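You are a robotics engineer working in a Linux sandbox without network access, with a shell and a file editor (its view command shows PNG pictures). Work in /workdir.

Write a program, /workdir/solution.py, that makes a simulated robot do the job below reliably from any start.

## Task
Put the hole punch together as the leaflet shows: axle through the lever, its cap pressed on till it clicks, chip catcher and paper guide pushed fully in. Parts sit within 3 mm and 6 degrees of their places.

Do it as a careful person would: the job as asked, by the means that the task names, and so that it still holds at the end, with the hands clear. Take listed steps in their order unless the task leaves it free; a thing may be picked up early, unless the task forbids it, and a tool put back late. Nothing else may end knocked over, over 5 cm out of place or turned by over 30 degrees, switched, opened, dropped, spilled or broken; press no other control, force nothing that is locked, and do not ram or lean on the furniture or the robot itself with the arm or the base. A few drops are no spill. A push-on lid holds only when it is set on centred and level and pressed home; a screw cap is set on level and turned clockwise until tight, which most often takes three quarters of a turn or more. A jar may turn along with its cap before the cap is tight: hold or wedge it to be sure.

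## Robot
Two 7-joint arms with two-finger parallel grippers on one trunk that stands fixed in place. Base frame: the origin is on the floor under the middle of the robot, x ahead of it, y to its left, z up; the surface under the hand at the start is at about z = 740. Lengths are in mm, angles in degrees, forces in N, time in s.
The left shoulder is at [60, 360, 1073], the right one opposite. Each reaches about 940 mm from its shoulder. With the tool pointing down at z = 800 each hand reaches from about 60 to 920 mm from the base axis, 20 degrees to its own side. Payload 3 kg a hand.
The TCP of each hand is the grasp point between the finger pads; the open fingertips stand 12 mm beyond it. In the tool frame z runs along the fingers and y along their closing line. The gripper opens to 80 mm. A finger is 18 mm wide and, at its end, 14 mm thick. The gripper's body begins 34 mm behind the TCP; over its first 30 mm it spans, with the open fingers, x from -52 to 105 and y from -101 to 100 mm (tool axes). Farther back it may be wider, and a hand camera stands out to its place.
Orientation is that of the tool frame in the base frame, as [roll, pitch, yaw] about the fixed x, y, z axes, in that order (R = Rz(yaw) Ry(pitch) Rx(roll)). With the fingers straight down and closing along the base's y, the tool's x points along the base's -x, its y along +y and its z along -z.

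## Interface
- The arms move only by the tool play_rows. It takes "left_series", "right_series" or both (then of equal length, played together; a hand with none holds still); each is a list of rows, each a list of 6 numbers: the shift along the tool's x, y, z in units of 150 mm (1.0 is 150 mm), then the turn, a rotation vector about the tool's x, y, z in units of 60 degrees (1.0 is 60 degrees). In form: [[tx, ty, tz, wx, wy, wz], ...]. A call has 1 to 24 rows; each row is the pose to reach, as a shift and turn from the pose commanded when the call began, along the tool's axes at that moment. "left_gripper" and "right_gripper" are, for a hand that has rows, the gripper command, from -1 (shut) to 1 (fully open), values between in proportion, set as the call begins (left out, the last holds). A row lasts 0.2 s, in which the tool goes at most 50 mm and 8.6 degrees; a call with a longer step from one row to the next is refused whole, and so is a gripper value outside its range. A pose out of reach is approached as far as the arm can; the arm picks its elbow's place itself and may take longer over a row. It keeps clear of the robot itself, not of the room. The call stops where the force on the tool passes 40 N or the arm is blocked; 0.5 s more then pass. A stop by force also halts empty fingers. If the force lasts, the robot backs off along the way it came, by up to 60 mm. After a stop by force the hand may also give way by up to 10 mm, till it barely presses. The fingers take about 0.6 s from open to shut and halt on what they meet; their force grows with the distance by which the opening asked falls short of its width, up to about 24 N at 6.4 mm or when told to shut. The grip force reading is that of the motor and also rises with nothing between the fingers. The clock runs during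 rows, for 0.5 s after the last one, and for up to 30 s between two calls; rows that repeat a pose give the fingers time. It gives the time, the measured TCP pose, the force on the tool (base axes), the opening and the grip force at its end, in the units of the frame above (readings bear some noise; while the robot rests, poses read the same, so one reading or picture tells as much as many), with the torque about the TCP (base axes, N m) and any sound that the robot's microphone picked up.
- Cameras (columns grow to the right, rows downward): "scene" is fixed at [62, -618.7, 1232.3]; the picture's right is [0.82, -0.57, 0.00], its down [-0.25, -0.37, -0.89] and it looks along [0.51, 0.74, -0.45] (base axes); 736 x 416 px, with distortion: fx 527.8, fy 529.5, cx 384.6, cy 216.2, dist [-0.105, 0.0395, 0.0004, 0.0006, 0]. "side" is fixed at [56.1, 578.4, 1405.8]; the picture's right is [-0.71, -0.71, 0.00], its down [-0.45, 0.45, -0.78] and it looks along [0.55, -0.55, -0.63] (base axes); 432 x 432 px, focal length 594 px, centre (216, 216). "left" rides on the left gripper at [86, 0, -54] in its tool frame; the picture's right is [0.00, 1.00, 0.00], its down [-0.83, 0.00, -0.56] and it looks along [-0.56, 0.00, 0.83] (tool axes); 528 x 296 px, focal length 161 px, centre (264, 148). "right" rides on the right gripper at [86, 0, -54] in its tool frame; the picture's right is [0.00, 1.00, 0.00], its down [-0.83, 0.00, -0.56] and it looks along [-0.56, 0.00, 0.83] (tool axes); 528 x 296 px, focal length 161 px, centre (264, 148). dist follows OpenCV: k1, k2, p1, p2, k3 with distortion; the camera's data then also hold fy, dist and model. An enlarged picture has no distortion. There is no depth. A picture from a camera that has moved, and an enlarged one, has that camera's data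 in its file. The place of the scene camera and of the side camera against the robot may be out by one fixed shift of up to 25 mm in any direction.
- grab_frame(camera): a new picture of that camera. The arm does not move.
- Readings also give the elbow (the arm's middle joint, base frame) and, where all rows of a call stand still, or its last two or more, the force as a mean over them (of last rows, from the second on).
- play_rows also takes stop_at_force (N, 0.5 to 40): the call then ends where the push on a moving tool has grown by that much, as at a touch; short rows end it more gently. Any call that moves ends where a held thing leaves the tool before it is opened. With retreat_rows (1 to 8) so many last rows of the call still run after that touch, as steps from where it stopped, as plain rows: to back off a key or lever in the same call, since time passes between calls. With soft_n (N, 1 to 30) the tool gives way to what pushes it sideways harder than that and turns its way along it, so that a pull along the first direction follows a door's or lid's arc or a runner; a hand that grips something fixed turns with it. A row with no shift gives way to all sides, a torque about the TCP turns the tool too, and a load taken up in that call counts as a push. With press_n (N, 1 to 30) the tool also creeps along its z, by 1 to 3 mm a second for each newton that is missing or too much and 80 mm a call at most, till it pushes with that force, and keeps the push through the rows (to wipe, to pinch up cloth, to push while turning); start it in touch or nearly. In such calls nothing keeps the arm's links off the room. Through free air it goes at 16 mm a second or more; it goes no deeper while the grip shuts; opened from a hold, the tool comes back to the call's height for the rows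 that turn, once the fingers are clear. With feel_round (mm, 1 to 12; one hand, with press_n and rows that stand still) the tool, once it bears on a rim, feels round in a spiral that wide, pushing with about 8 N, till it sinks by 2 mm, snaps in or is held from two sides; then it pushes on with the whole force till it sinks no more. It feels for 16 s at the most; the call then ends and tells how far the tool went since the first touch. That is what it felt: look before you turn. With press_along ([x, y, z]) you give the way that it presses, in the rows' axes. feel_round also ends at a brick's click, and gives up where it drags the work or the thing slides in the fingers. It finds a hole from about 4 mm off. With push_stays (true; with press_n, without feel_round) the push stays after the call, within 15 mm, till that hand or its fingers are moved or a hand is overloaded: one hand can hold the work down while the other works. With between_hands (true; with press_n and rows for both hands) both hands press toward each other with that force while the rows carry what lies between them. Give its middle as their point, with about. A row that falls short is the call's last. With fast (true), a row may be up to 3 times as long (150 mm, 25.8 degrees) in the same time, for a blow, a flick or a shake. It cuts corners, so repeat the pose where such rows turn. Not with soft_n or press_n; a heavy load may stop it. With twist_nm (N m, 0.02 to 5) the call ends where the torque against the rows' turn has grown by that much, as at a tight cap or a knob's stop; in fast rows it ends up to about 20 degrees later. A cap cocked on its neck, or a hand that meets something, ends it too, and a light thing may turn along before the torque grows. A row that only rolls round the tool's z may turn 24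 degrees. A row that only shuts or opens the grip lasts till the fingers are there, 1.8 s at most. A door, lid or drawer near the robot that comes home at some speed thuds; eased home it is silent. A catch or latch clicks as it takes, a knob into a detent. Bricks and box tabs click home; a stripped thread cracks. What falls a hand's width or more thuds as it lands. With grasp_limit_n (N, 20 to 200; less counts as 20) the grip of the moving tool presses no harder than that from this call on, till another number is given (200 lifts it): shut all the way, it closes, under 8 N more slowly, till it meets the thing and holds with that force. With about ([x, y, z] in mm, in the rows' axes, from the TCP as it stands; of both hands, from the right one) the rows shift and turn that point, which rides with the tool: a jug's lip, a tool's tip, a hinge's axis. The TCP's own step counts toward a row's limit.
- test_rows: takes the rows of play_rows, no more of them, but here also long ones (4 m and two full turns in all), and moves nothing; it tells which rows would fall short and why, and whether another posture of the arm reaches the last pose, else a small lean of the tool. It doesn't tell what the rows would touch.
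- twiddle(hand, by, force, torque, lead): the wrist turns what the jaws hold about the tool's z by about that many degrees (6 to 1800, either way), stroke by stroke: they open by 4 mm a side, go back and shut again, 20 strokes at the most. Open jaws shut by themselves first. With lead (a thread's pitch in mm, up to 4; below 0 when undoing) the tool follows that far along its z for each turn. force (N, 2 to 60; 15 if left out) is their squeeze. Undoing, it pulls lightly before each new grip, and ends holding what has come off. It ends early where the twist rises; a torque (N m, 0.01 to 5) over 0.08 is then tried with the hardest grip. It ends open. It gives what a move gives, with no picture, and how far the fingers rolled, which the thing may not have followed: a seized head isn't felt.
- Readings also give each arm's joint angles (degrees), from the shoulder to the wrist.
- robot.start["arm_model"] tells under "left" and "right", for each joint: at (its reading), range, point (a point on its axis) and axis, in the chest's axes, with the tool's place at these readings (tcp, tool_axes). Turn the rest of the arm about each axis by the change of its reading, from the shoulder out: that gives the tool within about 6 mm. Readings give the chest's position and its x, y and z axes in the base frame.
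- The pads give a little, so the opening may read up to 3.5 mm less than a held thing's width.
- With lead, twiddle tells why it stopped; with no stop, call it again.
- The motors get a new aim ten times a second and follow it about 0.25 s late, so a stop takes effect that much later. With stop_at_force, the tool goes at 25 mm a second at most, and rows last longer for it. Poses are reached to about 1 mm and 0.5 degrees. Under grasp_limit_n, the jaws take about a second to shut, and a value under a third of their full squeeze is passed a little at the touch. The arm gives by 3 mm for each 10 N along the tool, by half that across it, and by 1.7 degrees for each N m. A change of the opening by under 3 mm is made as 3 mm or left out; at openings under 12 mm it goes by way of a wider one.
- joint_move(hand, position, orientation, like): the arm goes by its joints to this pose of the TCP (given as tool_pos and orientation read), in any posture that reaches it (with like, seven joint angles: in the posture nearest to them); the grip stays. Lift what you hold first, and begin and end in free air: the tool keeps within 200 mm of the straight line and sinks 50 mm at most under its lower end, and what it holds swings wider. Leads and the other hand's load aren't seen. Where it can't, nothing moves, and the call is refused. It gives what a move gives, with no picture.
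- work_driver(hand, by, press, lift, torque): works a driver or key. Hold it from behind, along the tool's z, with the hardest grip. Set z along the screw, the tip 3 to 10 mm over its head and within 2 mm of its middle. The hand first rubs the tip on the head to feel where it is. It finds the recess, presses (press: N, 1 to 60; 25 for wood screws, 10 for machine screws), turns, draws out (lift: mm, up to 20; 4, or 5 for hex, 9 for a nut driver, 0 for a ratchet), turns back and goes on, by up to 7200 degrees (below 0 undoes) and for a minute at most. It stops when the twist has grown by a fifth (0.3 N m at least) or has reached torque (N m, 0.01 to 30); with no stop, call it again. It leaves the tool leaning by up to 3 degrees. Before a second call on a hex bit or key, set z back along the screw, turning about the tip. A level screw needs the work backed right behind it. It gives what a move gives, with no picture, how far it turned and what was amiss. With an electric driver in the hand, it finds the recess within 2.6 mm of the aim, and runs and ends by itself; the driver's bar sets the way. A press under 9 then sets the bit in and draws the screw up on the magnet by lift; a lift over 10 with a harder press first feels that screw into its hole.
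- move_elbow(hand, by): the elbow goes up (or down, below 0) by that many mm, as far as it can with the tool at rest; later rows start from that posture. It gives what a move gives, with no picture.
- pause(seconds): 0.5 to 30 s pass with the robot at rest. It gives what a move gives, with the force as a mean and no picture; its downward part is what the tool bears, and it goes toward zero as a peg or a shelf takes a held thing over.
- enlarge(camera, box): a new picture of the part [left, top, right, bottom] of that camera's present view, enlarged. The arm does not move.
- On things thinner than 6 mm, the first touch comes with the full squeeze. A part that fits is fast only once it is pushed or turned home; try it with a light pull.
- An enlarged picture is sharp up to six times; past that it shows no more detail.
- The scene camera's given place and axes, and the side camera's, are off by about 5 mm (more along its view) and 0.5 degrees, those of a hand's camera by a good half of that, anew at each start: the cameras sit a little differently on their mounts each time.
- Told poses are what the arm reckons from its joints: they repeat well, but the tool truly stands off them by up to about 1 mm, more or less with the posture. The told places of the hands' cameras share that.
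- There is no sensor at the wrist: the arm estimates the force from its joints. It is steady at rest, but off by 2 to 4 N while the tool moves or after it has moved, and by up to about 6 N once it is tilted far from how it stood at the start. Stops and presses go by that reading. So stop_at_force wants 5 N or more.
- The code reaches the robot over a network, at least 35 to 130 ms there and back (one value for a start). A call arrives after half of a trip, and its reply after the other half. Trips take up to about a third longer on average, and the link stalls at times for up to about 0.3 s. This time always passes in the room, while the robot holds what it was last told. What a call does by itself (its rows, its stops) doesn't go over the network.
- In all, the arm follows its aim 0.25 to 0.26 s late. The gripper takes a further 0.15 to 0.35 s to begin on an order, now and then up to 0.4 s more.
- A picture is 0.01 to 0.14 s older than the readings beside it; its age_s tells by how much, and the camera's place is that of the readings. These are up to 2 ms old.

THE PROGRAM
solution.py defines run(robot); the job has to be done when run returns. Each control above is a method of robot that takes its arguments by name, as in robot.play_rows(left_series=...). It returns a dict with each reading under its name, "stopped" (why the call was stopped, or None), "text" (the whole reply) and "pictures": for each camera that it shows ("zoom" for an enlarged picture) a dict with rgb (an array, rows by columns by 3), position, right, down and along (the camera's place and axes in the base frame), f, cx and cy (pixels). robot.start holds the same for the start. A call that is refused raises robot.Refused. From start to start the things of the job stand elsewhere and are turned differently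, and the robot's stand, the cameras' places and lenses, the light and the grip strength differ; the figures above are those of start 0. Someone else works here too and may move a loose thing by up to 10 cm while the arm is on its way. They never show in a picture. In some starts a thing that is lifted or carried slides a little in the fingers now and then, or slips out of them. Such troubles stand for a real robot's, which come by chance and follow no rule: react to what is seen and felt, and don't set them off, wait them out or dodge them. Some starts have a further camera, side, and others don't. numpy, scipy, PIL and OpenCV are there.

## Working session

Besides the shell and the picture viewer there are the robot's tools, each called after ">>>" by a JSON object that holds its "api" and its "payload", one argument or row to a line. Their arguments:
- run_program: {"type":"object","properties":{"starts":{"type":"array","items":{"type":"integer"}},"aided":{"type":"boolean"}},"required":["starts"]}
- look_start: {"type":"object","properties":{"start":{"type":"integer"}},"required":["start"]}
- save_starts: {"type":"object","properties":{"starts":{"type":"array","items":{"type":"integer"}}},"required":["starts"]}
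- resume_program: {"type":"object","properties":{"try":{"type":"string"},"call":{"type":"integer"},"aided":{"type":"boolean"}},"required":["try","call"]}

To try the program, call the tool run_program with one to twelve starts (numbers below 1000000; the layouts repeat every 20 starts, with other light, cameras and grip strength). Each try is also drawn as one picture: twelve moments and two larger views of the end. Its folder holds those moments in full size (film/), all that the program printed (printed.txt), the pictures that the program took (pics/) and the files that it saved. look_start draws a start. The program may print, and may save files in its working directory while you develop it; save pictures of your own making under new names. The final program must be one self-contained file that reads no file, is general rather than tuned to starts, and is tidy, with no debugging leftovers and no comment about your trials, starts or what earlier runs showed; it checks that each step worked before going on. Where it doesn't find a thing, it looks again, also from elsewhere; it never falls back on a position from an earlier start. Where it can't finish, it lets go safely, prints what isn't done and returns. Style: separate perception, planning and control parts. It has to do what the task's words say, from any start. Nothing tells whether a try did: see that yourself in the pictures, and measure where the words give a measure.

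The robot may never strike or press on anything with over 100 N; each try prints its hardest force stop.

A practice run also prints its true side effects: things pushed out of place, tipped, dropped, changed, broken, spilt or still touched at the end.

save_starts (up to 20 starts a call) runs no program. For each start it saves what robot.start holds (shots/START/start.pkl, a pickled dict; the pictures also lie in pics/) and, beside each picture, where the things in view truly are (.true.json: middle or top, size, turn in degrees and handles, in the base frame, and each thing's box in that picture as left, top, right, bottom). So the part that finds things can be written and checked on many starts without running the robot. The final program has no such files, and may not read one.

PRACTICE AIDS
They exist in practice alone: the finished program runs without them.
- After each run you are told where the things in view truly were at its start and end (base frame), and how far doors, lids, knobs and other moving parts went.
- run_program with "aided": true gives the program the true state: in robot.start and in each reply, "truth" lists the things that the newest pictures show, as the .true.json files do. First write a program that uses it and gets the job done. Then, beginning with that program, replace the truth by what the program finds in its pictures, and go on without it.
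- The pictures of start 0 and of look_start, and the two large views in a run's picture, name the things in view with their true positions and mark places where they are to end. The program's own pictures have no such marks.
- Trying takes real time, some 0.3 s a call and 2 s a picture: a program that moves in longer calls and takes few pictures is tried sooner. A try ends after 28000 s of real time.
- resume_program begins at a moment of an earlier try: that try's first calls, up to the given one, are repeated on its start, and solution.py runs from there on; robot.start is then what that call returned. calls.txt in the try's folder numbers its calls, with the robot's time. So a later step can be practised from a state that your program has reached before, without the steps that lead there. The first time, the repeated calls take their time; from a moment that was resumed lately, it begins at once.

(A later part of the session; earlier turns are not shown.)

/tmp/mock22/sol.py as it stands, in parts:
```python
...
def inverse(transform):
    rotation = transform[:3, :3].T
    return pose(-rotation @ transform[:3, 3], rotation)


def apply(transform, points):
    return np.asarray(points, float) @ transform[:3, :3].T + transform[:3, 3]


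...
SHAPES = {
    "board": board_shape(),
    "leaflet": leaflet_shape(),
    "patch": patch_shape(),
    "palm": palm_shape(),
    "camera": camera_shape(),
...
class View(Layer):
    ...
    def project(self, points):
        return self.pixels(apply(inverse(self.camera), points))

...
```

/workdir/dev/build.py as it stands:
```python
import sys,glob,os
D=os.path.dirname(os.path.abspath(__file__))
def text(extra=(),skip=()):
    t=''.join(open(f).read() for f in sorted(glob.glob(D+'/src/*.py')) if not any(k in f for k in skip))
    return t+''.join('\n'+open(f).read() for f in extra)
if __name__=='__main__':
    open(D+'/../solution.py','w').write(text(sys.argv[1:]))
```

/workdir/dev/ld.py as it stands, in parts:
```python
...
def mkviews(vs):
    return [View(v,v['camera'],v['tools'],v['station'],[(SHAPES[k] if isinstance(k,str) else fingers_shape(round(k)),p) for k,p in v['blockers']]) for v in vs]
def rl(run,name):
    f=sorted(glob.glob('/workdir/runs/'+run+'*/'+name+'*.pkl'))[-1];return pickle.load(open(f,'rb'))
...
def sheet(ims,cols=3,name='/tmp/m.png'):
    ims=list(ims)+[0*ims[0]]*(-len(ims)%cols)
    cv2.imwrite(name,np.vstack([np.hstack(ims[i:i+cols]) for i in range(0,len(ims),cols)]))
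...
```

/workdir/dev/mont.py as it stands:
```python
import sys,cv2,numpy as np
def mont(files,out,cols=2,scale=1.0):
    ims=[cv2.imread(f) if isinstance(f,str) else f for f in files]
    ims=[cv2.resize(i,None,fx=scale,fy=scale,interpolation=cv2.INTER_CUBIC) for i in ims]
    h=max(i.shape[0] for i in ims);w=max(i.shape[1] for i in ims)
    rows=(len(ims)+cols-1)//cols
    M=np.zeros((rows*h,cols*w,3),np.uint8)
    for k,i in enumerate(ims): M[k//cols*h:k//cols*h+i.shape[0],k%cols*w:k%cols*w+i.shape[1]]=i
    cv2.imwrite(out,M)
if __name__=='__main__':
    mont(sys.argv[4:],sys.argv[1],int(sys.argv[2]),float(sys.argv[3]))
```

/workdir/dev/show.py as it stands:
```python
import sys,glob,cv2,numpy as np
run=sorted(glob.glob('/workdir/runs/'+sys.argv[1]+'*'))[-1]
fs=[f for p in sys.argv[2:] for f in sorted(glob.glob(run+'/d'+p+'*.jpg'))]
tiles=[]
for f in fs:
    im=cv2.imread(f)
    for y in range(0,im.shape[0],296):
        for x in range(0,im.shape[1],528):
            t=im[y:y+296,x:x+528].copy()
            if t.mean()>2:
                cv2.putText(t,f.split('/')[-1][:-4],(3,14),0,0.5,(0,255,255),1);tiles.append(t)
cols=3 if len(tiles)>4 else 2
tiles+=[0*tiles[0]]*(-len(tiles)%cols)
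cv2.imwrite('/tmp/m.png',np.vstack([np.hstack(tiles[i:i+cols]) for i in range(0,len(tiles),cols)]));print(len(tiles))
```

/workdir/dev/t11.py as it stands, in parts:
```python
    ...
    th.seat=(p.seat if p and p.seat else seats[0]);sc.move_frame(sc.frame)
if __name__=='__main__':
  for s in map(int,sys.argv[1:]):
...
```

```bash
cd /workdir; cut -c1-230 runs/015_start17/trace.txt | head -70
```

```text
[0|0] cwd /workdir/runs/015_start17 [511.0, 180.5, 1064.3]
[8|7] mount left [ 0.56  0.45 -1.77  0.05 -0.04 -0.24]
[16|15] mount right [ 1.69  3.98 -2.79  0.04  0.05 -0.07]
[38|40]   share frame 0.51 [631.11  35.13 747.92  -0.02  -0.02  -0.08]
[38|76] survey [631.11  35.13 747.92   0.     0.    -0.08] lever[666 207 770] 0.51 catcher[541 -88 761] 0.44 guide[472 235 761] 0.49 axle[ 707 -141  766] 0.35 pin[480 104 753] 0.50 pin[ 516 -207  753] 0.45 cap[ 580 -219  762] 0.46
[40|90]   face left [558  66 844] lean17@140 yaw-40 q[ 23  32   9 106  -8  59  -3] d[ 4 -3  2] gap 343
[43|97]   face left [554  72 847] lean28@140 yaw140 q[   0   45   38   96  -28   80 -170] d[ 30 -19  12] gap 341
[44|98] inspect spring True [527.24  92.86 756.67] axis [0. 0. 1.] share 0.53
[44|103] plan spring left 0.6 [527  93 765] lean11@180 yaw-0 -> [646  75 810] lean11@-18 yaw162 g[17.75  0.    0.  ] short 0
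[48|114]   share spring 0.40 [ 529.42   93.1   746.92 -127.28    0.   -127.28]
[52|118]   reach left [-0.96  0.4   0.29 -0.06 -0.05 -0.2 ] F [-2.1  1.1 -0.2]
[53|119]   shut left 13.4 34.5
[58|139]   face right [721 -55 975] lean28@120 yaw120 q[  12   42   10   72   22   73 -109] d[0 0 0] gap 71
[60|147]   face right [532 -21 974] lean28@41 yaw40 q[ 31   6   5 138  11   8 -14] d[-5  2 -2] gap 39
[61|148]   share frame 0.36 [629.16  35.35 748.57   0.06   0.07  -0.05]
[61|148]   share spring 0.28 in hand [-0.96  0.01 15.98  0.18 -0.   -0.98]
[61|148] measure dframe [-1.94  0.23  0.64  0.09  0.07  0.04] dload [ 1.25  0.   -1.18 -0.01  0.96 -0.  ] part [17.92 38.74 65.35 -0.02  0.01  1.  ]
[64|152]   reach left [-0.49 -0.72 -0.39 -0.27  0.41 -0.01] F [-0.8  0.6 -0.7]
[67|156]   reach left [ 0.19  0.14 -0.68  0.22  0.31  0.05] F [ 0.5 -0.2 -1.6]
[69|158]   share frame 0.35 [629.04  35.38 748.59   0.01   0.04  -0.21]
[69|158]   share spring 0.18 in hand [-4.45  0.   12.69  0.17 -0.   -0.99]
[69|158]   share spring 0.22 in hand [-15.53   0.03  19.68   0.5   -0.    -0.87]
[69|158] measure dframe [-0.11  0.06  0.01 -0.03 -0.02 -0.16] dload [ -9.29   0.01   4.93  -0.02 -19.48  -0.01] part [ 2.19 44.13 47.01  0.31 -0.11  0.94]
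[72|164]   reach left [-0.07 -0.04 -0.75  0.08  0.09 -0.29] F [-0.1  0.  -1.2]
[77|174]   face left [617  52 912] lean17@40 yaw-140 q[ 20  25  13 111 -32  44 -86] d[13 -7  4] gap 301
[80|181]   face left [594  93 906] lean28@-20 yaw-20 q[ 32  17  -8 135 -18   0  23] d[  5 -15  12] gap 377
[81|182]   share frame 0.46 [629.23  34.81 748.32   0.06   0.05  -0.04]
[81|182]   share spring 0.12 [644.36  74.82 791.92   0.03 -89.92  -0.08]
[81|182] SETBACK the spring is not on its seat
[81|182] examine spring short -1.0 share 0.12 [-1.03  0.07 -0.06 -0.    0.03 -0.01]
[100|205]   share frame 0.49 [631.37  35.01 747.89  -0.01  -0.    -0.05]
[100|224] survey [631.37  35.01 747.92   0.     0.    -0.05] lever[666 207 770] 0.54 catcher[542 -88 761] 0.44 guide[472 235 762] 0.50 axle[ 707 -142  766] 0.33 pin[481 104 753] 0.50 pin[ 516 -207  754] 0.46 cap[ 581 -220  762] 0.
[102|241]   face left [534  38 843] lean17@140 yaw-40 q[ 25  32  10 108  -8  59   0] d[ 5 -3  2] gap 307
[105|249]   face left [528  43 846] lean28@140 yaw140 q[   1   45   41   97  -28   79 -167] d[ 32 -20  13] gap 304
[106|251] inspect spring True [500.8   62.64 756.67] axis [0. 0. 1.] share 0.54
[106|257] plan spring left 0.6 [501  63 765] lean11@-36 yaw-36 -> [646  75 810] lean11@-18 yaw-18 g[17.75  0.    0.  ] short 0
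[110|270]   share spring 0.31 [501.73  61.63 746.92 -28.19 -86.76 -28.19]
[114|274]   reach left [ 0.5   0.3   0.58  0.06 -0.35 -0.2 ] F [-0.8  0.8 -0.5]
[115|276]   shut left 13.5 34.2
[119|290]   face right [721 -55 974] lean28@120 yaw120 q[  17   42    2   72   27   74 -111] d[-8  6 -2] gap 76
[121|293]   face right [721 -55 975] lean28@120 yaw120 q[  17   42    2   72   27   74 -111] d[-8  6 -3] gap 79
[122|294]   share frame 0.39 [630.69  35.18 748.47  -0.02   0.04  -0.2 ]
[122|294]   share spring 0.24 in hand [ 5.16 -0.   15.03 -0.18 -0.   -0.98]
[122|294] measure dframe [-0.72  0.16  0.53 -0.02  0.03 -0.15] dload [ 2.49 -0.01 -1.85 -0.01 -1.   -0.  ] part [13.84 40.33 65.71 -0.02  0.    1.  ]
[125|298]   reach left [-0.19  0.58  0.17  0.37  0.23  0.04] F [-0.8 -0.5  0.1]
[126|300]   call left {'stop_at_force': 8} stopped: stopped in row 4 (left hand): the force on the tool changed by as much [] [649.1  73.2 825.9] F [-0.9  0.3  0.9] Fo [ 1.6 -0.4  2.2] w 13.5
[126|300]   reach left [-2.93 -0.85 -8.78 -0.03 -0.17  0.04] F [-0.9  0.3  0.9]
[126|300] SETBACK the spring does not go in
[151|341]   share frame 0.50 [631.22  35.   747.87  -0.01   0.    -0.07]
[151|361] survey [631.22  35.   747.92   0.     0.    -0.07] lever[665 207 770] 0.55 catcher[542 -88 761] 0.45 guide[471 235 761] 0.50 axle[ 707 -141  766] 0.35 pin[480 103 752] 0.50 pin[ 516 -207  754] 0.46 cap[ 580 -219  761] 0.
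[153|380]   face left [531  36 845] lean17@140 yaw-40 q[ 19  32  17 108 -12  59   3] d[11 -7  4] gap 304
[156|386]   face left [527  40 847] lean28@140 yaw140 q[  -3   48   46   96  -32   81 -164] d[ 37 -25  16] gap 300
[157|387] inspect spring True [501.73  61.72 756.67] axis [0. 0. 1.] share 0.49
[157|394] plan spring left 0.6 [502  62 765] lean11@-36 yaw-36 -> [646  75 810] lean11@-18 yaw-18 g[17.75  0.    0.  ] short 0
[161|406]   share spring 0.32 [502.46  60.7  746.92 -28.19 -86.76 -28.19]
[165|409]   reach left [ 0.18 -0.43 -0.37 -0.2   0.05  0.  ] F [-0.6  0.9 -1.1]
[166|411]   shut left 13.3 34.2
[170|425]   face right [721 -56 974] lean28@120 yaw120 q[  16   42    4   72   26   74 -111] d[-7  5 -2] gap 78
[172|429]   face right [ 723   10 1007] lean13@141 yaw140 q[  25   51    2   50   10   84 -115] d[-5  4 -1] gap 35
[173|430]   share frame 0.37 [630.39  35.24 748.42  -0.04   0.02  -0.13]
[173|430]   share spring 0.25 in hand [ 6.    0.01 16.78 -0.14 -0.   -0.99]
[173|430] measure dframe [-0.78  0.21  0.41 -0.05  0.02 -0.07] dload [ 3.78  0.01 -1.17 -0.01 -3.4   0.01] part [13.02 40.73 64.67 -0.06  0.02  1.  ]
[177|437]   call left {'stop_at_force': 8} stopped: stopped in row 4 (left hand): the force on the tool changed by as much [] [649.6  74.  826. ] F [ 0.1  1.3 -1. ] Fo [ 0.3 -0.4  1.3] w 13.3
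[177|437]   reach left [-1.61  0.08 -7.52 -0.07 -0.16 -0.02] F [ 0.1  1.3 -1. ]
[177|437] SETBACK the spring does not go in
[181|452]   call left {'stop_at_force': 6} stopped: stopped in row 8 (left hand): the force on the tool changed by as much [] [414.4  94.4 756.7] F [-0.2 -0.3 -0.1] Fo [ 0.6 -1.5  2.1] w 13.3
[202|477]   share frame 0.50 [631.58  34.89 747.81  -0.    -0.02  -0.03]
[202|499] survey [631.58  34.89 747.92   0.     0.    -0.03] lever[666 207 770] 0.54 catcher[542 -88 761] 0.44 guide[472 234 762] 0.50 axle[ 707 -141  767] 0.34 pin[480 102 753] 0.49 pin[ 516 -207  754] 0.47 cap[ 580 -220  762] 0.
[204|518]   face left [442  70 836] lean17@141 yaw-40 q[ 11  22  26 128 -14  50   7] d[17 -8  6] gap 314
[207|525]   face left [438  74 839] lean28@139 yaw140 q[ -16   41   56  118  -34   72 -157] d[ 45 -28  20] gap 303
```

```bash
cd /workdir; cut -c1-230 runs/015_start2/trace.txt | head -52; echo; cut -c1-250 runs/015_start1/trace.txt | head -40
```

```text
[0|0] cwd /workdir/runs/015_start2 [452.3, 252.1, 1094.0]
[8|7] mount left [ 2.3   1.23  2.49  0.05  0.05 -0.16]
[16|15] mount right [ 2.87  0.71  3.52  0.06  0.07 -0.11]
[38|40]   share frame 0.47 [630.62  34.11 747.88  -0.04   0.01  -0.3 ]
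[38|79] survey [630.62  34.11 747.88   0.     0.    -0.3 ] lever[659 235 770] 0.54 catcher[ 464 -140  761] 0.36 guide[505 305 761] 0.47 axle[ 705 -143  766] 0.34 pin[462  32 749] 0.51 pin[436 -22 748] 0.46 cap[ 579 -220  762] 0.45
[40|94]   face left [619 106 844] lean17@140 yaw-40 q[ 15  38  12  97 -13  64  -7] d[11 -8  5] gap 403
[43|99]   face left [623 132 846] lean28@-179 yaw-180 q[ -11   50   39   88  -18   78 -148] d[ 32 -23  14] gap 463
[44|101] inspect spring True [590.35 132.89 756.63] axis [0. 0. 1.] share 0.50
[44|105] plan spring right 0.6 [590 133 765] lean11@-90 yaw90 -> [645  -6 810] lean11@18 yaw-162 g[17.75  0.    0.  ] short 0
[49|118]   share spring 0.35 [590.62 135.25 746.88 -69.28 -69.28 -69.28]
[53|121]   reach left [-0.62  0.42 -0.2  -0.1  -0.05  0.  ] F [-1.9  0.8  0. ]
[54|122]   shut right 13.6 30.6
[59|138]   face left [721 125 972] lean28@-120 yaw-120 q[ -14   44   38   79    2   70 -104] d[ 29 -20  11] gap 69
[61|146]   face left [530  91 975] lean28@-40 yaw-40 q[-10   0  42 144  24   8 -31] d[35 -1  1] gap 40
[62|147]   share frame 0.38 [630.44  33.72 748.56   0.11   0.03  -0.24]
[62|147]   share spring 0.28 in hand [-0.    0.02 16.25  0.2  -0.   -0.98]
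[62|147] measure dframe [-0.16 -0.37  0.66  0.13  0.05  0.05] dload [ 2.88  0.02 -1.34 -0.02 -0.15  0.01] part [ 18.01 -38.57  66.32   0.     0.     1.  ]
[68|155]   reach left [ 0.82  0.49 -0.47  0.34  0.3   0.05] F [-2.6  1.1  0.3]
[70|156]   share frame 0.36 [630.18  33.9  748.73   0.07   0.03  -0.29]
[70|156]   share spring 0.22 in hand [-0.26  0.04 16.24  0.2  -0.   -0.98]
[70|157]   share spring 0.23 in hand [-11.7    0.03  14.9    0.58  -0.    -0.82]
[70|157] measure dframe [-0.26  0.16  0.16 -0.04 -0.   -0.05] dload [ -5.08   0.01   0.05  -0.01 -24.    -0.01] part [  5.05 -44.01  52.01   0.38   0.12   0.92]
[78|173]   face right [617  17 912] lean17@-40 yaw140 q[ 26  31  12 101 -31  49 -82] d[12 -7  4] gap 239
[80|178]   face right [604 -40 905] lean28@40 yaw40 q[ 16  22  14 128   3   3 -15] d[ 3 -9  7] gap 350
[81|180]   share frame 0.36 [630.28  34.52 748.67   0.04   0.01  -0.36]
[81|180]   share spring 0.12 [645.08  -5.69 788.28  -0.23 -89.98  -0.35]
[81|180] SETBACK the spring is not on its seat
[81|180] examine spring short -5.0 share 0.12 [-4.96 -0.08 -0.05  0.    0.01 -0.03]
[100|203]   share frame 0.38 [629.77  34.27 747.84  -0.01   0.02  -0.25]
[100|224] survey [629.77  34.27 747.88   0.     0.    -0.25] lever[660 235 769] 0.55 catcher[ 464 -140  761] 0.34 guide[505 306 762] 0.48 axle[ 705 -143  767] 0.35 pin[462  32 749] 0.52 pin[436 -22 748] 0.47 cap[ 579 -220  762] 0.
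[103|246]   face left [633 142 844] lean17@-21 yaw160 q[ -27   39   45  120  -62   25 -137] d[ 43 -58  40] gap 452
[106|253]   face left [639 140 846] lean28@-20 yaw-20 q[ 18  29  -2 128 -28  -4  25] d[  0 -21  18] gap 456
[107|255] inspect spring True [669.39 129.95 756.63] axis [0. 0. 1.] share 0.48
[107|261] plan spring left 0.8 [669 130 767] lean11@-90 yaw90 -> [645  74 812] lean11@-18 yaw162 g[19.75  0.    0.  ] short 0
[111|272]   share spring 0.17 [669.   131.86 746.88 -69.28 -69.28 -69.28]
[114|276]   shut left 13.6 31.0
[120|302]   face right [720 -55 975] lean28@120 yaw120 q[   5   43   20   73   15   71 -106] d[ 9 -6  3] gap 70
[122|309]   face right [530 -22 975] lean28@40 yaw40 q[ 22   6  14 139   4   8  -8] d[ 4 -2  1] gap 40
[123|310]   share frame 0.31 [629.02  35.1  748.21   0.05  -0.01  -0.37]
[123|310]   share spring 0.30 in hand [-2.41  0.01 18.57  0.19  0.   -0.98]
[123|310] measure dframe [-0.74  0.75  0.39  0.08 -0.02 -0.11] dload [ 1.44  0.01 -0.98  0.    0.27  0.  ] part [16.86 39.07 65.09 -0.01  0.    1.  ]
[129|318]   reach left [-0.98 -0.84  0.04 -0.18 -0.07  0.01] F [ 0.8 -0.2  0.8]
[131|320]   share frame 0.26 [628.88  35.09 748.36   0.04  -0.03  -0.45]
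[131|320]   share spring 0.20 in hand [ 0.13  0.   16.85  0.25  0.   -0.97]
[131|321]   share spring 0.20 in hand [ 0.19  0.01 16.84  0.25  0.   -0.97]
[131|321] measure dframe [-0.11  0.08  0.1  -0.02 -0.02 -0.1 ] dload [ 3.71  0.   -1.54  0.   -3.46  0.  ] part [16.49 40.29 54.47  0.06 -0.02  1.  ]
[139|337]   face left [616  52 912] lean17@40 yaw-140 q[ -2  30  37 110 -46  50 -78] d[ 37 -21  12] gap 301
[142|343]   face left [595  93 906] lean28@-21 yaw-20 q[ 10  18  11 131 -48   4  46] d[ 22 -45  36] gap 377
[143|345]   share frame 0.43 [629.57  34.8  747.95   0.15   0.08  -0.2 ]
[143|345]   share spring 0.38 [644.75  74.58 792.7   -0.05 -89.92  -0.27]
[143|345] examine spring short 0.1 share 0.38 [ 0.06 -0.06  0.02  0.   -0.    0.01]
[144|349]   face left [464  51 842] lean13@-100 yaw-100 q[-28  33  57 137 -38  25 -42] d[ 42 -58  41] gap 373

[0|0] cwd /workdir/runs/015_start1 [491.5, 156.9, 1050.7]
[8|7] mount left [-0.58 -0.16  5.74  0.06  0.07  0.07]
[16|15] mount right [ 0.11  3.38  2.53  0.   -0.05 -0.02]
[38|40]   share frame 0.42 [679.53  33.06 748.16  -0.02   0.02   0.09]
[38|78] survey [679.53  33.06 748.16   0.     0.     0.09] lever[710 235 769] 0.55 catcher[ 612 -162  761] 0.47 guide[539 325 762] 0.46 axle[ 755 -140  766] 0.38 pin[ 701 -181  756] 0.46 pin[736 136 754] 0.45 cap[ 630 -219  761] 0.54 spring[582  84 7
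[40|93]   face right [ 641 -152  905] lean17@-159 yaw20 q[14 33  7 95 -4 70  2] d[ 6 -3  2] gap 440
[42|96]   face right [ 626 -241  885] lean28@100 yaw100 q[ -25   26   32  120   22   43 -112] d[ 25 -14   9] gap 594
[43|98] inspect catcher True [ 612.89 -162.99  761.42] axis [ 0.99 -0.12  0.  ] share 0.42
[43|99] plan catcher right 0.9 [ 670 -170  765] lean15@172 yaw-7 -> [695 -58 769] lean15@90 yaw-90 g[123.   0.  16.] short 22
[46|104]   share catcher 0.48 [ 548.15 -155.74  748.82    0.26   -0.03   -6.69]
[50|107]   reach left [ 0.32 -0.79  0.02  0.22 -0.09 -0.22] F [-1.2  0.   2.1]
[51|108]   shut right 30.8 29.7
[57|137] SETBACK the arm does not get there
[81|176]   share frame 0.41 [679.78  32.8  748.33  -0.03   0.02   0.11]
[81|194] survey [679.78  32.8  748.16   0.     0.     0.11] lever[710 234 770] 0.53 catcher[417 102 753] 0.45 guide[539 324 762] 0.46 axle[ 755 -140  766] 0.34 pin[ 697 -182  756] 0.50 pin[737 135 754] 0.41 cap[ 630 -219  762] 0.53 spring[583  83 757
[83|211]   face left [413  94 900] lean2@-125 yaw60 q[ 26   0  11 148   4  32  93] d[-1  0  0] gap 360
[86|221]   face left [492  74 876] lean28@160 yaw160 q[   4   29   30  111   -8   71 -161] d[20 -9  7] gap 342
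[87|223] inspect catcher True [417.96 104.04 752.35] axis [0.71 0.7  0.  ] share 0.42
[87|223] plan catcher right 0.9 [459 144 757] lean15@-139 yaw45 -> [695 -58 770] lean15@90 yaw-90 g[123.   0.  17.] short 22
[92|235]   share catcher 0.47 [373.7   57.47 739.76   1.03   0.43  45.25]
[96|239]   reach left [-0.12  0.46 -0.59 -0.09 -0.01  0.42] F [-0.6  1.4  2. ]
[97|240]   shut right 30.4 30.1
[104|276] SETBACK the arm does not get there
[128|316]   share frame 0.40 [680.17  36.67 748.41  -0.     0.04  -0.  ]
[128|337] survey [680.17  36.67 748.16   0.     0.    -0.  ] lever[711 234 770] 0.53 catcher[418 102 753] 0.45 guide[539 324 762] 0.40 axle[ 755 -140  766] 0.36 pin[ 694 -182  756] 0.48 pin[737 135 754] 0.43 cap[ 630 -219  762] 0.54 spring[583  84 75
[130|357]   face left [413  96 901] lean2@-123 yaw60 q[  5  -1  32 149   4  32  93] d[20  0  0] gap 362
[133|366]   face left [493  74 877] lean28@161 yaw160 q[ -18   41   55  110  -25   75 -149] d[ 46 -27  20] gap 343
[134|368] inspect catcher True [417.94 103.83 752.58] axis [ 0.7   0.72 -0.  ] share 0.41
[134|368] plan catcher right 0.9 [458 145 757] lean15@-138 yaw46 -> [695 -55 770] lean15@90 yaw-90 g[123.   0.  17.] short 22
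[136|374]   straighten left q[-57 -32  42 136  10  80 -50] d[ 40  18 -18] gap 445
[137|375]   call left {'hand': 'left', 'position': [430.0, 440.0, 1100.0], 'orientation': [-179.99999999999997, -14.999999999999996, 155.0], 'like': [-10.140682820603091, -23.162539491782436, 1.8173733333595865, 136.53951286262847, -7.645502404396373
[140|381]   share catcher 0.47 [374.67  56.24 740.2    0.88   0.58  46.5 ]
[144|384]   reach left [ 0.04  0.13  0.86 -0.15  0.33 -0.02] F [-0.7  0.1  2.7]
[145|386]   shut right 30.8 29.7
[152|418] SETBACK the arm does not get there
[176|457]   share frame 0.42 [679.88  33.02 748.41  -0.01   0.02  -0.01]
[176|481] survey [679.88  33.02 748.16   0.     0.    -0.01] lever[710 235 770] 0.53 catcher[418 102 753] 0.44 guide[539 325 762] 0.44 axle[ 756 -139  766] 0.35 pin[ 688 -183  756] 0.47 pin[737 135 754] 0.42 cap[ 630 -218  761] 0.53 spring[583  84 75
[178|500]   face left [414  95 900] lean2@-117 yaw60 q[ 14   0  22 148   4  32  93] d[11  0  0] gap 361
[181|508]   face left [494  74 877] lean28@161 yaw160 q[  -9   35   44  110  -16   73 -155] d[ 35 -18  13] gap 343
[182|510] inspect catcher True [418.49 102.93 753.11] axis [ 0.71  0.7  -0.  ] share 0.42
```

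```bash
cd /workdir; ls runs/015_start1 | head -30; sed -n 50,62p runs/015_start1/calls.txt | cut -c1-300; cut -c1-260 runs/015_start11/trace.txt | head -90
```

```text
calls.txt
d043_inspect_catcher.jpg
d046_catcher.jpg
d087_inspect_catcher.jpg
d092_catcher.jpg
d134_inspect_catcher.jpg
d140_catcher.jpg
d182_inspect_catcher.jpg
d187_catcher.jpg
film
film.png
p043_plan.pkl
p087_plan.pkl
p134_plan.pkl
p182_plan.pkl
pics
printed.txt
solution.py
trace.txt
v038_survey.pkl
v043_inspect.pkl
v081_survey.pkl
v087_inspect.pkl
v128_survey.pkl
v134_inspect.pkl
v176_survey.pkl
v182_inspect.pkl
50 77.1 s play_rows
51 78.7 s play_rows
52 80.2 s play_rows
53 84.9 s play_rows
54 90.3 s play_rows
55 91.1 s play_rows
56 96.5 s play_rows
57 97.5 s play_rows
58 103.1 s play_rows
59 105.1 s play_rows
60 107.2 s play_rows
61 108.8 s play_rows
62 110.4 s play_rows
[0|0] cwd /workdir/runs/015_start11 [482.8, 177.5, 1100.6]
[8|7] mount left [ 1.36  2.76 -2.21  0.   -0.08 -0.2 ]
[16|15] mount right [ 2.74 -1.38 -0.44  0.04  0.04 -0.07]
[38|37]   share frame 0.54 [630.07 -14.23 747.96   0.01   0.04  -0.01]
[38|74] survey [630.07 -14.23 747.96   0.     0.    -0.01] lever[680 188 760] 0.52 catcher[ 639 -256  761] 0.48 guide[510 182 762] 0.49 axle[ 705 -189  766] 0.38 pin[457 121 746] 0.52 pin[ 571 -113  754] 0.46 cap[ 579 -268  762] 0.55 spring[500  24 757] 0.48 s
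[40|89]   face right [ 634 -226  905] lean17@-80 yaw100 q[  5  21  12 116 -29  49 -63] d[14 -6  4] gap 461
[43|94]   face right [ 563 -228  884] lean28@-20 yaw-20 q[ 26  11 -15 140 -68  12  98] d[ 5 -2  1] gap 461
[44|96] inspect catcher True [ 638.79 -256.05  761.25] axis [0.1  0.99 0.  ] share 0.46
[44|96] plan catcher right 0.9 [ 645 -199  765] lean15@-94 yaw84 -> [ 645 -106  768] lean15@90 yaw-90 g[123.   0.  16.] short 22
[47|101]   share catcher 0.45 [ 632.31 -320.99  748.64   -0.46   -0.44   84.16]
[50|104]   shut right 30.5 44.1
[55|123]   face left [656 -69 981] lean17@-140 yaw40 q[26 44 10 68 10 75 70] d[ 6 -4  2] gap 71
[58|129]   call left {} stopped: None ['left hand out of reach, approached as far as the arm can: row 11 (row 11: the arm would meet the other arm; short by 7.0 mm and 4.0 degrees)'] [610.3 -41.3 931.9] F [-0.7  1.3  0. ] Fo [ 1.1 -0.9  0.8] w 79.9
[58|129]    angles [ 20.5  27.4  15.6 107.3   3.3  33.4  27.9] [  6.7  37.5   6.1 115.   24.5  26.7  79.8] gap 53
[60|138]   face left [528  16 927] lean28@-40 yaw-40 q[ 26  12  11 139   2   1  -6] d[  7 -12   9] gap 139
[62|140]   share frame 0.39 [630.05 -14.54 748.44  -0.01   0.05  -0.02]
[62|141]   share catcher 0.34 in hand [114.9    0.33  47.01  -0.97   0.    -0.26]
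[62|141] measure dframe [ 0.28  0.06  1.27 -0.01  0.04  0.03] dload [ 0.54 -0.06 -0.3  -1.4   0.01 -0.38] part [ 15.17 -77.25   2.86  -0.    -1.     0.  ]
[65|145]   reach left [ 0.59 -0.58  0.14  0.03  0.02 -0.28] F [ 0.2 -0.8  0.6]
[71|152]   share frame 0.40 [630.07 -14.74 748.3    0.05   0.07   0.01]
[71|152]   share catcher 0.30 in hand [114.56   0.26  46.69  -0.97   0.    -0.26]
[71|152] measure dframe [-0.25 -0.25  0.23  0.06  0.03 -0.02] dload [-0.49  0.02  0.06  0.17  0.19  0.02] part [ 15.92 -65.86   4.46  -0.    -1.    -0.  ]
[77|162]   reach left [-0.65  0.74 -0.2  -0.33 -0.24 -0.27] F [-1.3 -0.6  2.1]
[80|164]   share frame 0.41 [630.12 -14.55 748.45   0.06   0.08   0.03]
[80|164]   share catcher 0.31 in hand [114.81   0.25  46.72  -0.97   0.    -0.26]
[80|164] measure dframe [ 0.53 -0.41 -0.32  0.02  0.01  0.05] dload [ 0.28 -0.01 -0.06 -0.01 -0.05 -0.  ] part [ 14.87 -46.91   4.27   0.    -1.     0.01]
[88|188]   touch left [636  60 771] lean30@-89 yaw-90 [ 0.   1.9 -0.2] q[-15  53  39 110  -4  18 -76] d[ 20 -43  29] gap 121
[89|196]   call right {'stop_at_force': 15} stopped: None [] [ 645.8 -106.4  769. ] F [-0.8 -2.2  0.5] Fo [-0.1  2.  -0.3] w 30.5
[93|204]   straighten left q[-52 -29  38 136   8  79 -47] d[ 36  15 -15] gap 443
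[94|206]   call left {'hand': 'left', 'position': [430.0, 440.0, 1100.0], 'orientation': [-179.99999999999997, -14.999999999999996, 155.0], 'like': [-10.144877363435363, -23.176894458656026, 1.8182723060352515, 136.5263067071058, -7.6503132542784815, 79.319489
[95|210]   face right [652 -93 876] lean2@180 yaw-0 q[ 15  32  10 103  -6  47  28] d[12 -9  6] gap 410
[98|218]   face right [ 665 -109  873] lean13@141 yaw140 q[ -14   44   41   96  -19   57 -109] d[ 34 -28  17] gap 476
[99|219]   share frame 0.43 [631.06 -13.79 748.47   0.05  -0.04   0.1 ]
[99|219]   share catcher 0.44 [646.27  17.37 753.47   1.01  -0.03 -90.03]
[99|219] examine catcher short 23.2 share 0.44 [23.06  0.26  0.56  0.62  0.57 -0.13]
[105|231]   reach left [-0.47 -0.43  0.95 -0.34  0.   -0.1 ] F [-0.2  2.3 -1. ]
[105|231]   touch left [636  60 771] lean20@-89 yaw-90 [-0.2  2.3 -1. ] q[  9  43  17 108  17  23 -84] d[ 4 -7  4] gap 445
[106|232]   shut right 0.0 33.7
[110|239]   reach left [-0.32 -0.46  0.64  0.43 -0.3   0.09] F [ 1.2 -0.3  0.8]
[110|239]   touch right [ 647 -129  774] lean20@89 yaw90 [ 1.2 -0.3  0.8] q[-16  47  34 112 -11  23 -72] d[ 22 -38  25] gap 113
[111|241]   call right {'stop_at_force': 20.0} stopped: None [] [ 645.8 -109.7  775.4] F [ 0.2 -0.5  1.8] Fo [-0.1  2.9 -1.3] w 0.0
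[112|249]   call right {'stop_at_force': 26.0} stopped: None [] [648.4 -96.3 774.8] F [ -0.8 -20.7   1.6] Fo [-1.  13.7 -0.3] w 0.0
[112|249] t: 196.8
left_tool_pos: [637.7, 65.1, 770.7]
left_orientation: [179.7, 19.7, 90.5]
left_force: [-1.0, 13.7, -0.3]
left_ft_torque: [-0.27, 0.11, 0.08]
left_gripper_width: 15.7
left_finger_force: 0.0
left_joint angles: [9.0, 43.2, 17.0, 108.4, 17.2, 23.0, -84.1]
left_elbow: [326.9, 293.1, 1249.3]
right_tool_pos: [648.4, -96.3, 774.8]
right_orientation: [-179.9, 19.3, -90.4]
right_force: [-0.8, -20.7, 1.6]
right_ft_torque: [0.13, -0.12, 0.07]
right_gripper_width: 0.0
right_finger_force: 34.0
right_joint angles: [-10.4, 47.8, 32.4, 108.9, -11.2, 24.3, -67.7]
right_elbow: [344.2, -366.9, 1233.9]
right joints allow a turn about the tool's z of: [230.0, -170.0]
chest position: [0.0, -0.3, 1072.9]
chest axes: [[1.0, 0.0, 0.0], [0.0, 1.0, 0.0002], [0.0, -0.0002, 1.0]] ['stopped', 'text', 't', 'left_tool_pos', 'left_orientation', 'left_force', 'left_ft_torque', 'left_gripper_width', 'left_finger_force', 'left_joint angles', 'left_elbow', 'right_tool_pos',
[116|262]   face right [653 -92 876] lean2@180 yaw-0 q[ 17  32   8 102  -5  48  27] d[10 -7  5] gap 409
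[119|270]   face right [ 665 -108  873] lean13@139 yaw140 q[ -12   43   38   96  -16   56 -110] d[ 31 -25  15] gap 477
[120|271]   share frame 0.38 [629.8  -10.61 748.19   0.05  -0.02   0.47]
[120|271]   share catcher 0.35 [644.21  43.16 753.33   0.21   0.16 -89.37]
[120|271] examine catcher short 0.6 share 0.35 [ 0.55 -0.15  0.68  0.01  0.19  0.16]
[122|280]   face left [505 173 915] lean2@-120 yaw60 q[ -4   4  27 140   0  36  82] d[21 -2  2] gap 427
[125|286]   face left [519 230 906] lean13@-102 yaw-100 q[ -17    5   30  141   18   36 -102] d[31 -4  3] gap 504
[126|288] inspect guide True [510.78 181.98 761.62] axis [0.98 0.2  0.  ] share 0.40
[126|288] plan guide left 0.6 [575 195 765] lean0@-77 yaw-169 -> [585 108 769] lean0@-90 yaw-90 g[137.4   0.   17. ] short 0
[129|294]   share guide 0.35 [438.97 167.13 748.27  -0.17   0.14  11.31]
[133|297]   reach left [-0.63 -0.1   0.3  -0.24  0.25 -0.09] F [-1.3  1.8  0.1]
[134|299]   shut left 21.3 44.2
[139|318]   face right [558  32 863] lean17@41 yaw-140 q[   9   31   27  119  -35   19 -158] d[ 21 -29  20] gap 43
[143|330]   face right [512  -8 888] lean28@40 yaw40 q[ 37  17   5 139  23  -5 -22] d[  0  24 -20] gap 110
[145|331]   share frame 0.46 [630.36 -11.68 748.43  -0.01   0.07   0.5 ]
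[145|332]   share guide 0.32 in hand [-135.5     0.11   17.89    1.     -0.     -0.01]
[145|332] measure dframe [ 0.82 -1.12  0.42 -0.01  0.07  0.01] dload [ 1.1   0.01 -0.15 -0.09  0.56 -0.03] part [-44.34  80.14   3.56  -0.     1.     0.01]
[151|341]   reach left [0.52 0.45 0.36 0.04 0.37 0.05] F [-0.2  1.8  1. ]
[154|343]   share frame 0.43 [631.04 -11.44 748.52   0.03   0.08   0.57]
[154|343]   share guide 0.36 in hand [-138.19    0.55   17.84    1.     -0.     -0.01]
[154|343] measure dframe [-0.15  0.35  0.28  0.06  0.05  0.09] dload [-2.73  0.01 -0.34 -0.1   0.13 -0.17] part [-42.4   63.66   2.83  -0.     1.     0.01]
[163|354]   share frame 0.43 [630.75 -11.16 747.76  -0.01   0.1    0.8 ]
[163|355]   share guide 0.33 in hand [-136.15    0.4    17.93    1.     -0.     -0.02]
[163|355] measure dframe [ 0.47  0.15 -0.76 -0.04  0.03  0.14] dload [ 1.95  0.02 -0.58  0.2   0.28  0.05] part [-44.14  48.95   4.97   0.     1.     0.01]
[171|373]   touch right [587 -86 772] lean20@91 yaw91 [ 0.3 -0.9  0.6] q[ -1  39  26 121   9  17 -81] d[ 10 -19  13] gap 158
[172|378]   call left {'stop_at_force': 20.0} stopped: None [] [585.8 112.4 768.2] F [-1.   1.9 -0.5] Fo [ 0.2 -0.9  0.6] w 21.3
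[173|384]   call left {'stop_at_force': 26.0} stopped: None [] [586.6  92.9 768.2] F [-2.6  5.9  3.4] Fo [ 0.2 -1.8  0.6] w 21.3
[178|398]   face left [592  80 876] lean2@177 yaw0 q[ 31  25  -3 115   3  42  25] d[-4  2 -2] gap 376
```

```bash
cd /workdir; cut -c1-200 runs/015_start11/trace.txt | sed -n 90,150p; python3 dev/show.py 015_start11 145 154 163 2>/dev/null; ls runs/015_start11/*.jpg | head -40
```

```text
[178|398]   face left [592  80 876] lean2@177 yaw0 q[ 31  25  -3 115   3  42  25] d[-4  2 -2] gap 376
[181|405]   face left [610  82 874] lean13@-178 yaw-180 q[   0   35   28  102  -12   59 -147] d[ 21 -14   9] gap 395
[182|406]   share frame 0.46 [630.98 -12.34 748.82   0.04   0.04   1.05]
[182|406]   share guide 0.25 [587.88 -30.21 753.17  -0.69  -0.21  90.65]
[182|406] examine guide short 1.0 share 0.25 [ 0.92  0.02 -0.07 -0.61  0.35 -0.4 ]
[184|411]   face left [531  -2 845] lean17@141 yaw-40 q[ 34  34   4 102  -3  61   0] d[-2  1 -1] gap 272
[187|418]   face left [526   2 847] lean28@139 yaw140 q[  11   46   34   91  -23   80 -168] d[ 25 -16  10] gap 268
[188|420] inspect spring True [500.58  24.17 756.71] axis [0. 0. 1.] share 0.49
[188|427] plan spring right 0.6 [501  24 765] lean11@-108 yaw72 -> [647 -52 810] lean11@18 yaw-162 g[17.75  0.    0.  ] short 0
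[193|441]   share spring 0.38 [499.77  25.25 746.96 -82.32 -59.81 -82.32]
[198|446]   shut right 12.7 44.0
[203|467]   face left [720  78 974] lean28@-121 yaw-120 q[  -2   43   26   75   10   71 -105] d[ 16 -11   6] gap 70
[205|475]   face left [532  44 974] lean28@-40 yaw-40 q[ 11   4  24 140   9   8 -15] d[12 -4  3] gap 38
[206|477]   share frame 0.40 [629.27 -11.4  748.6    0.1   -0.01   0.89]
[206|477]   share spring 0.28 in hand [-4.29 -0.03 14.98  0.2   0.   -0.98]
[206|477] measure dframe [-1.69  0.96  0.65  0.1  -0.01 -0.16] dload [-1.   -0.01 -2.46  0.03 -0.32  0.01] part [ 15.16 -41.03  66.52   0.    -0.     1.  ]
[209|482]   reach left [-0.48 -0.82  0.39 -0.06 -0.    0.01] F [ 1.1  0.1 -0.1]
[212|486]   reach left [ 0.4   0.55  0.67  0.04 -0.   -0.01] F [-0.3  0.6 -0.5]
[214|487]   share frame 0.36 [629.27 -11.6  748.59   0.05  -0.03   0.9 ]
[214|487]   share spring 0.28 in hand [-3.85 -0.03 16.07  0.19  0.   -0.98]
[214|487] measure dframe [-0.01 -0.22 -0.03 -0.05 -0.03  0.01] dload [ 0.32 -0.01  1.06 -0.    0.46  0.  ] part [ 16.32 -39.99  51.03  -0.01  -0.     1.  ]
[222|502]   face right [617 -29 913] lean17@-39 yaw140 q[ -2  33  41 106 -49  53 -75] d[ 40 -24  14] gap 280
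[225|508]   face right [622 -43 916] lean13@-21 yaw-20 q[ 14  25  18 111 -29  40  71] d[ 19 -12   8] gap 315
[226|509]   share frame 0.45 [629.38 -11.09 748.23  -0.04  -0.04   0.78]
[226|510]   share spring 0.42 [644.83 -50.7  792.96   0.6  -90.04   0.62]
[226|510] examine spring short 0.1 share 0.42 [ 0.1   0.15  0.06  0.   -0.   -0.03]
[228|518]   face right [479 -50 845] lean17@40 yaw-140 q[ -25   32   53  136  -73   20 -131] d[ 46 -66  48] gap 357
[231|525]   face right [483 -45 846] lean28@40 yaw40 q[ -12   27   37  133 -104    6   81] d[  30 -105   87] gap 367
[232|526] inspect spring True [508.56 -22.98 756.71] axis [0. 0. 1.] share 0.55
[232|532] plan spring right 0.9 [509 -23 765] lean11@-126 yaw54 -> [644  29 810] lean11@-0 yaw180 g[17.75  0.    0.  ] short 0
[235|538]   share spring 0.18 [511.57 -20.02 746.96 -94.83 -48.32 -94.83]
[239|542]   reach left [ 0.54 -0.93  0.02  0.1  -0.15  0.  ] F [ 0.9  2.6 -1. ]
[240|544]   shut right 12.7 43.9
[245|564]   face left [570 160 974] lean28@-60 yaw-60 q[ 11   2  10 138  44  24 -77] d[8 0 0] gap 41
[247|571]   face left [719 159 975] lean28@-120 yaw-120 q[   2   36   10   82   21   73 -117] d[ 3 -2  1] gap 56
[248|572]   share frame 0.38 [631.02 -12.01 748.06   0.03   0.     0.89]
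[248|572]   share spring 0.29 in hand [-1.31 -0.02 15.08  0.19  0.   -0.98]
[248|572] measure dframe [ 1.79 -0.77  0.31  0.02 -0.    0.13] dload [ 2.64 -0.01 -2.32  0.03  0.19  0.  ] part [15.23 40.51 67.27 -0.    0.    1.  ]
[251|577]   reach left [0.31 0.57 0.81 0.39 0.04 0.08] F [ 0.9  1.7 -0.5]
[256|583]   share frame 0.37 [631.52 -11.73 748.5    0.04   0.03   0.9 ]
[256|583]   share spring 0.24 in hand [-4.89 -0.02 14.12  0.26  0.   -0.96]
[256|583] measure dframe [ 0.41  0.1   0.24  0.03  0.01 -0.02] dload [-2.47  0.   -0.82  0.01 -4.25  0.  ] part [10.64 39.92 52.46  0.07 -0.01  1.  ]
[260|590]   call right {'stop_at_force': 7} stopped: stopped in row 4 (right hand): the force on the tool changed by as muc [] [647.4  28.5 811.2] F [0.2 0.3 0.9] Fo [-1.1  3.2 -0.3] w 12.7
[264|598]   straighten right q[-127   40  129  134  -32   90   -6] d[127 -25  25] gap 544
[265|601]   call right {'hand': 'right', 'position': [430.0, -440.0, 1100.0], 'orientation': [179.99999999999997, -14.999999999999996, -155.0], 'like': [-10.16820152601476, -23.229443680908847, 1.8169
[266|605]   face left [619   6 912] lean17@39 yaw-140 q[ 35  28   0 105 -24  45 -88] d[0 0 0] gap 259
[269|611]   face left [597  47 905] lean28@-19 yaw-20 q[ 50  21 -19 130   0   2  14] d[-3 10 -8] gap 337
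[270|612]   share frame 0.44 [630.3  -12.69 748.18   0.07   0.03   0.87]
[270|612]   share spring 0.14 [644.73  27.48 791.76   0.75 -89.96   0.62]
[270|612] SETBACK the spring is not on its seat
[270|612] examine spring short -1.1 share 0.14 [-1.06  0.   -0.03 -0.    0.01 -0.01]
[289|634]   share frame 0.52 [630.82 -12.21 747.93  -0.     0.06   0.85]
[289|645] survey [630.82 -12.21 747.96   0.     0.     0.85] lever[680 188 760] 0.52 axle[ 705 -190  766] 0.33 pin[458 120 746] 0.54 pin[ 571 -114  754] 0.46 cap[ 579 -269  762] 0.54 spring[591  90 75
[291|656]   face left [593  81 876] lean2@-180 yaw-0 q[ 42  26 -15 115  11  43  20] d[-16  10  -7] gap 378
[294|663]   face left [610  80 874] lean13@179 yaw180 q[  12   33   16  101   -4   58 -152] d[ 9 -6  4] gap 394
[295|664]   share frame 0.47 [630.62 -12.3  748.73   0.01  -0.     0.65]
[295|664]   share guide 0.26 [587.33 -30.15 752.67  -0.61  -0.39  90.39]
[295|664] examine guide short 0.7 share 0.26 [ 0.64  0.09 -0.45 -0.63  0.15 -0.26]
[299|673]   face right [619 -29 912] lean17@-40 yaw140 q[ 19  28  16 107 -33  46 -84] d[16 -9  6] gap 281
[302|680]   face right [628 -36 915] lean13@-40 yaw-40 q[ 41  27 -10 107 -12  43  80] d[-8  5 -3] gap 303
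[303|681]   share frame 0.40 [629.29 -11.33 748.08  -0.11  -0.05   0.94]
12
runs/015_start11/d044_inspect_catcher.jpg
runs/015_start11/d047_catcher.jpg
runs/015_start11/d062_catcher.jpg
runs/015_start11/d071_catcher.jpg
runs/015_start11/d080_catcher.jpg
runs/015_start11/d099_catcher.jpg
runs/015_start11/d120_catcher.jpg
runs/015_start11/d126_inspect_guide.jpg
runs/015_start11/d129_guide.jpg
runs/015_start11/d145_guide.jpg
runs/015_start11/d154_guide.jpg
runs/015_start11/d163_guide.jpg
runs/015_start11/d182_guide.jpg
runs/015_start11/d188_inspect_spring.jpg
runs/015_start11/d193_spring.jpg
runs/015_start11/d206_spring.jpg
runs/015_start11/d214_spring.jpg
runs/015_start11/d226_spring.jpg
runs/015_start11/d232_inspect_spring.jpg
runs/015_start11/d235_spring.jpg
runs/015_start11/d248_spring.jpg
runs/015_start11/d256_spring.jpg
runs/015_start11/d270_spring.jpg
runs/015_start11/d295_guide.jpg
runs/015_start11/d303_spring.jpg
runs/015_start11/d310_inspect_spring.jpg
runs/015_start11/d335_inspect_spring.jpg
runs/015_start11/d368_inspect_spring.jpg
runs/015_start11/d410_inspect_spring.jpg
runs/015_start11/d438_inspect_spring.jpg
runs/015_start11/d464_guide.jpg
runs/015_start11/d472_spring.jpg
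runs/015_start11/d479_inspect_spring.jpg
runs/015_start11/d504_inspect_spring.jpg
runs/015_start11/d596_inspect_spring.jpg
runs/015_start11/d608_inspect_spring.jpg
runs/015_start11/d671_guide.jpg
runs/015_start11/d679_spring.jpg
runs/015_start11/d687_inspect_spring.jpg
runs/015_start11/d712_inspect_spring.jpg
```

View /workdir/runs/015_start11/film.png

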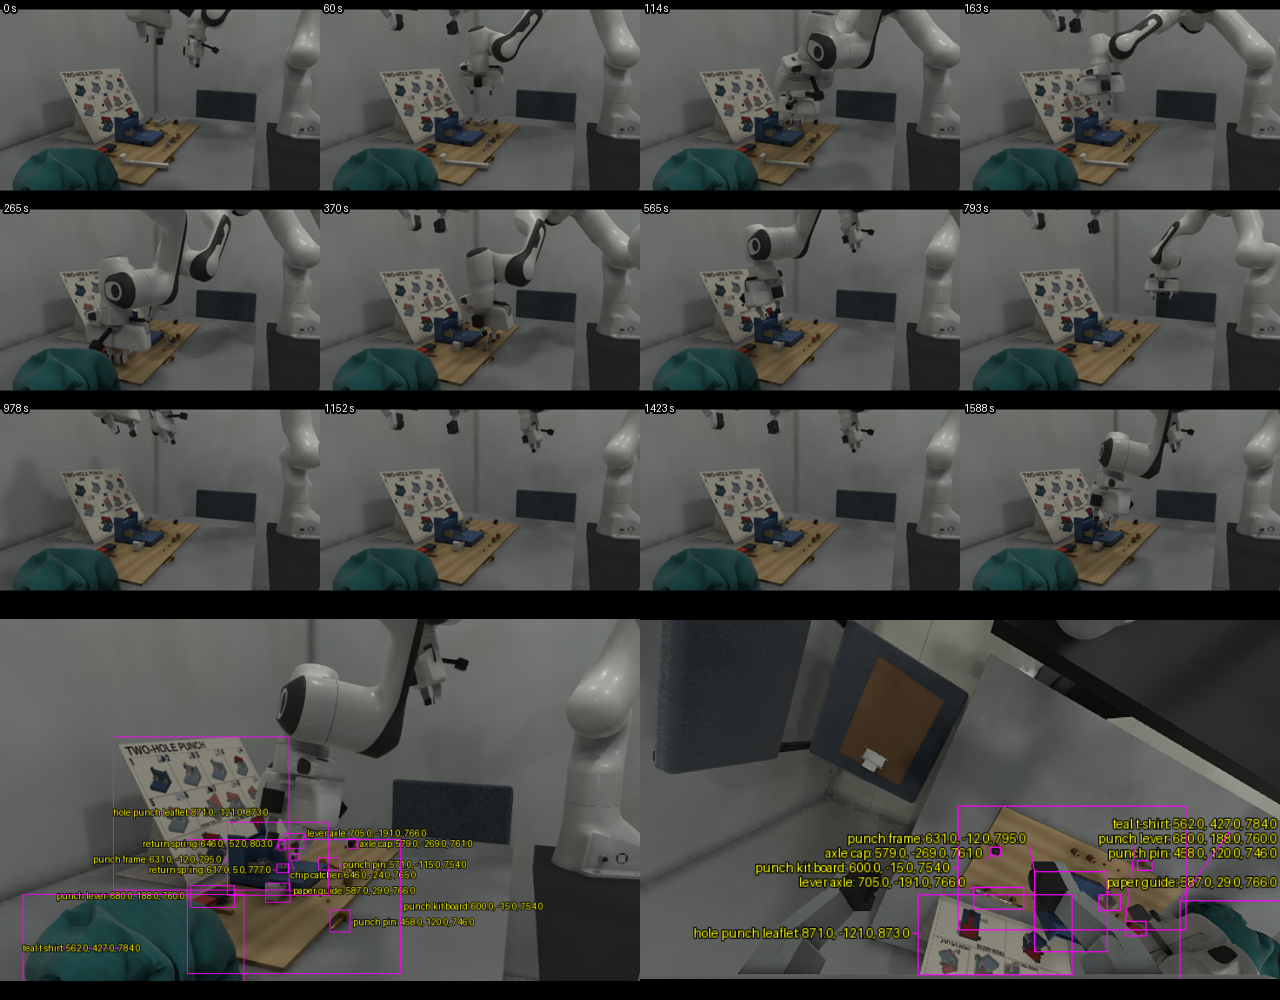

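```bash
cd /workdir/dev; cat lib.py | head -30; cat > t20.py <<'EOF'
from ld import *
def crop(v,c,half,size=330):
    p=v.project(c[None])[0]; sc=v.focal/apply(inverse(v.camera),c)[2]; h=half*sc
    M=np.array([[2*h/size,0,p[0]-h],[0,2*h/size,p[1]-h]])
    im=cv2.warpAffine(np.clip(v.rgb[:,:,::-1]*min(2.5,130/v.rgb.mean()),0,255).astype(np.uint8),M,(size,size),flags=cv2.INTER_CUBIC|cv2.WARP_INVERSE_MAP)
    im=im[::-1,::-1].copy(); cv2.putText(im,'%.1f'%sc,(3,14),0,.5,(0,255,255)); return im
if __name__=='__main__':
    ims=[]
    for run,n in (('015_start17','v044'),('015_start11','v188')):
        d=rl(run,n)
        ims+=[crop(v,apply(d['after'],SHAPES['spring'].middle),16) for v in mkviews(d['views'])]
    for run,ns in (('015_start17',('v061','v069')),('015_start11',('v248','v256'))):
        for n in ns:
            d=rl(run,n);vs=mkviews(d['views'])
            ims+=[crop(v,apply(v.tools[d['hand']]@d['load'],SHAPES['spring'].middle),20) for v in vs]
    sheet(ims,5)
EOF
python3 t20.py
```

```text
import build,json,glob,pickle
open('/tmp/_sol.py','w').write(build.text())
exec(compile(build.text(),'/tmp/_sol.py','exec'))
from mont import mont
np.set_printoptions(precision=2,suppress=True,linewidth=170)
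def loadview(f,hand=None):
    c=json.load(open(f[:-4]+'.json'));c['rgb']=cv2.imread(f)[:,:,::-1].copy()
    return View(c,pose(c['position'],Rotation.from_matrix(np.column_stack([c['right'],c['down'],c['along']])).as_matrix()),hand)
def draw(items,scale=2,gain=1.0,reach=3):
    out={}
    for v,sh,rel in items:
        if id(v) not in out: out[id(v)]=cv2.resize(np.clip(v.rgb[:,:,::-1]*gain,0,255).astype(np.uint8),None,fx=scale,fy=scale,interpolation=cv2.INTER_CUBIC)
        s=Sighting(v,sh,rel,reach)
        for p,o,w in zip(s.pixels,s.offsets,s.strengths):
            q=(p+.5)*scale-.5
            cv2.circle(out[id(v)],(int(q[0]*8),int(q[1]*8)),8,(0,255,0) if abs(o)<1.2 and w>0.1 else (255,0,255),-1,cv2.LINE_AA,3)
    return list(out.values())
```

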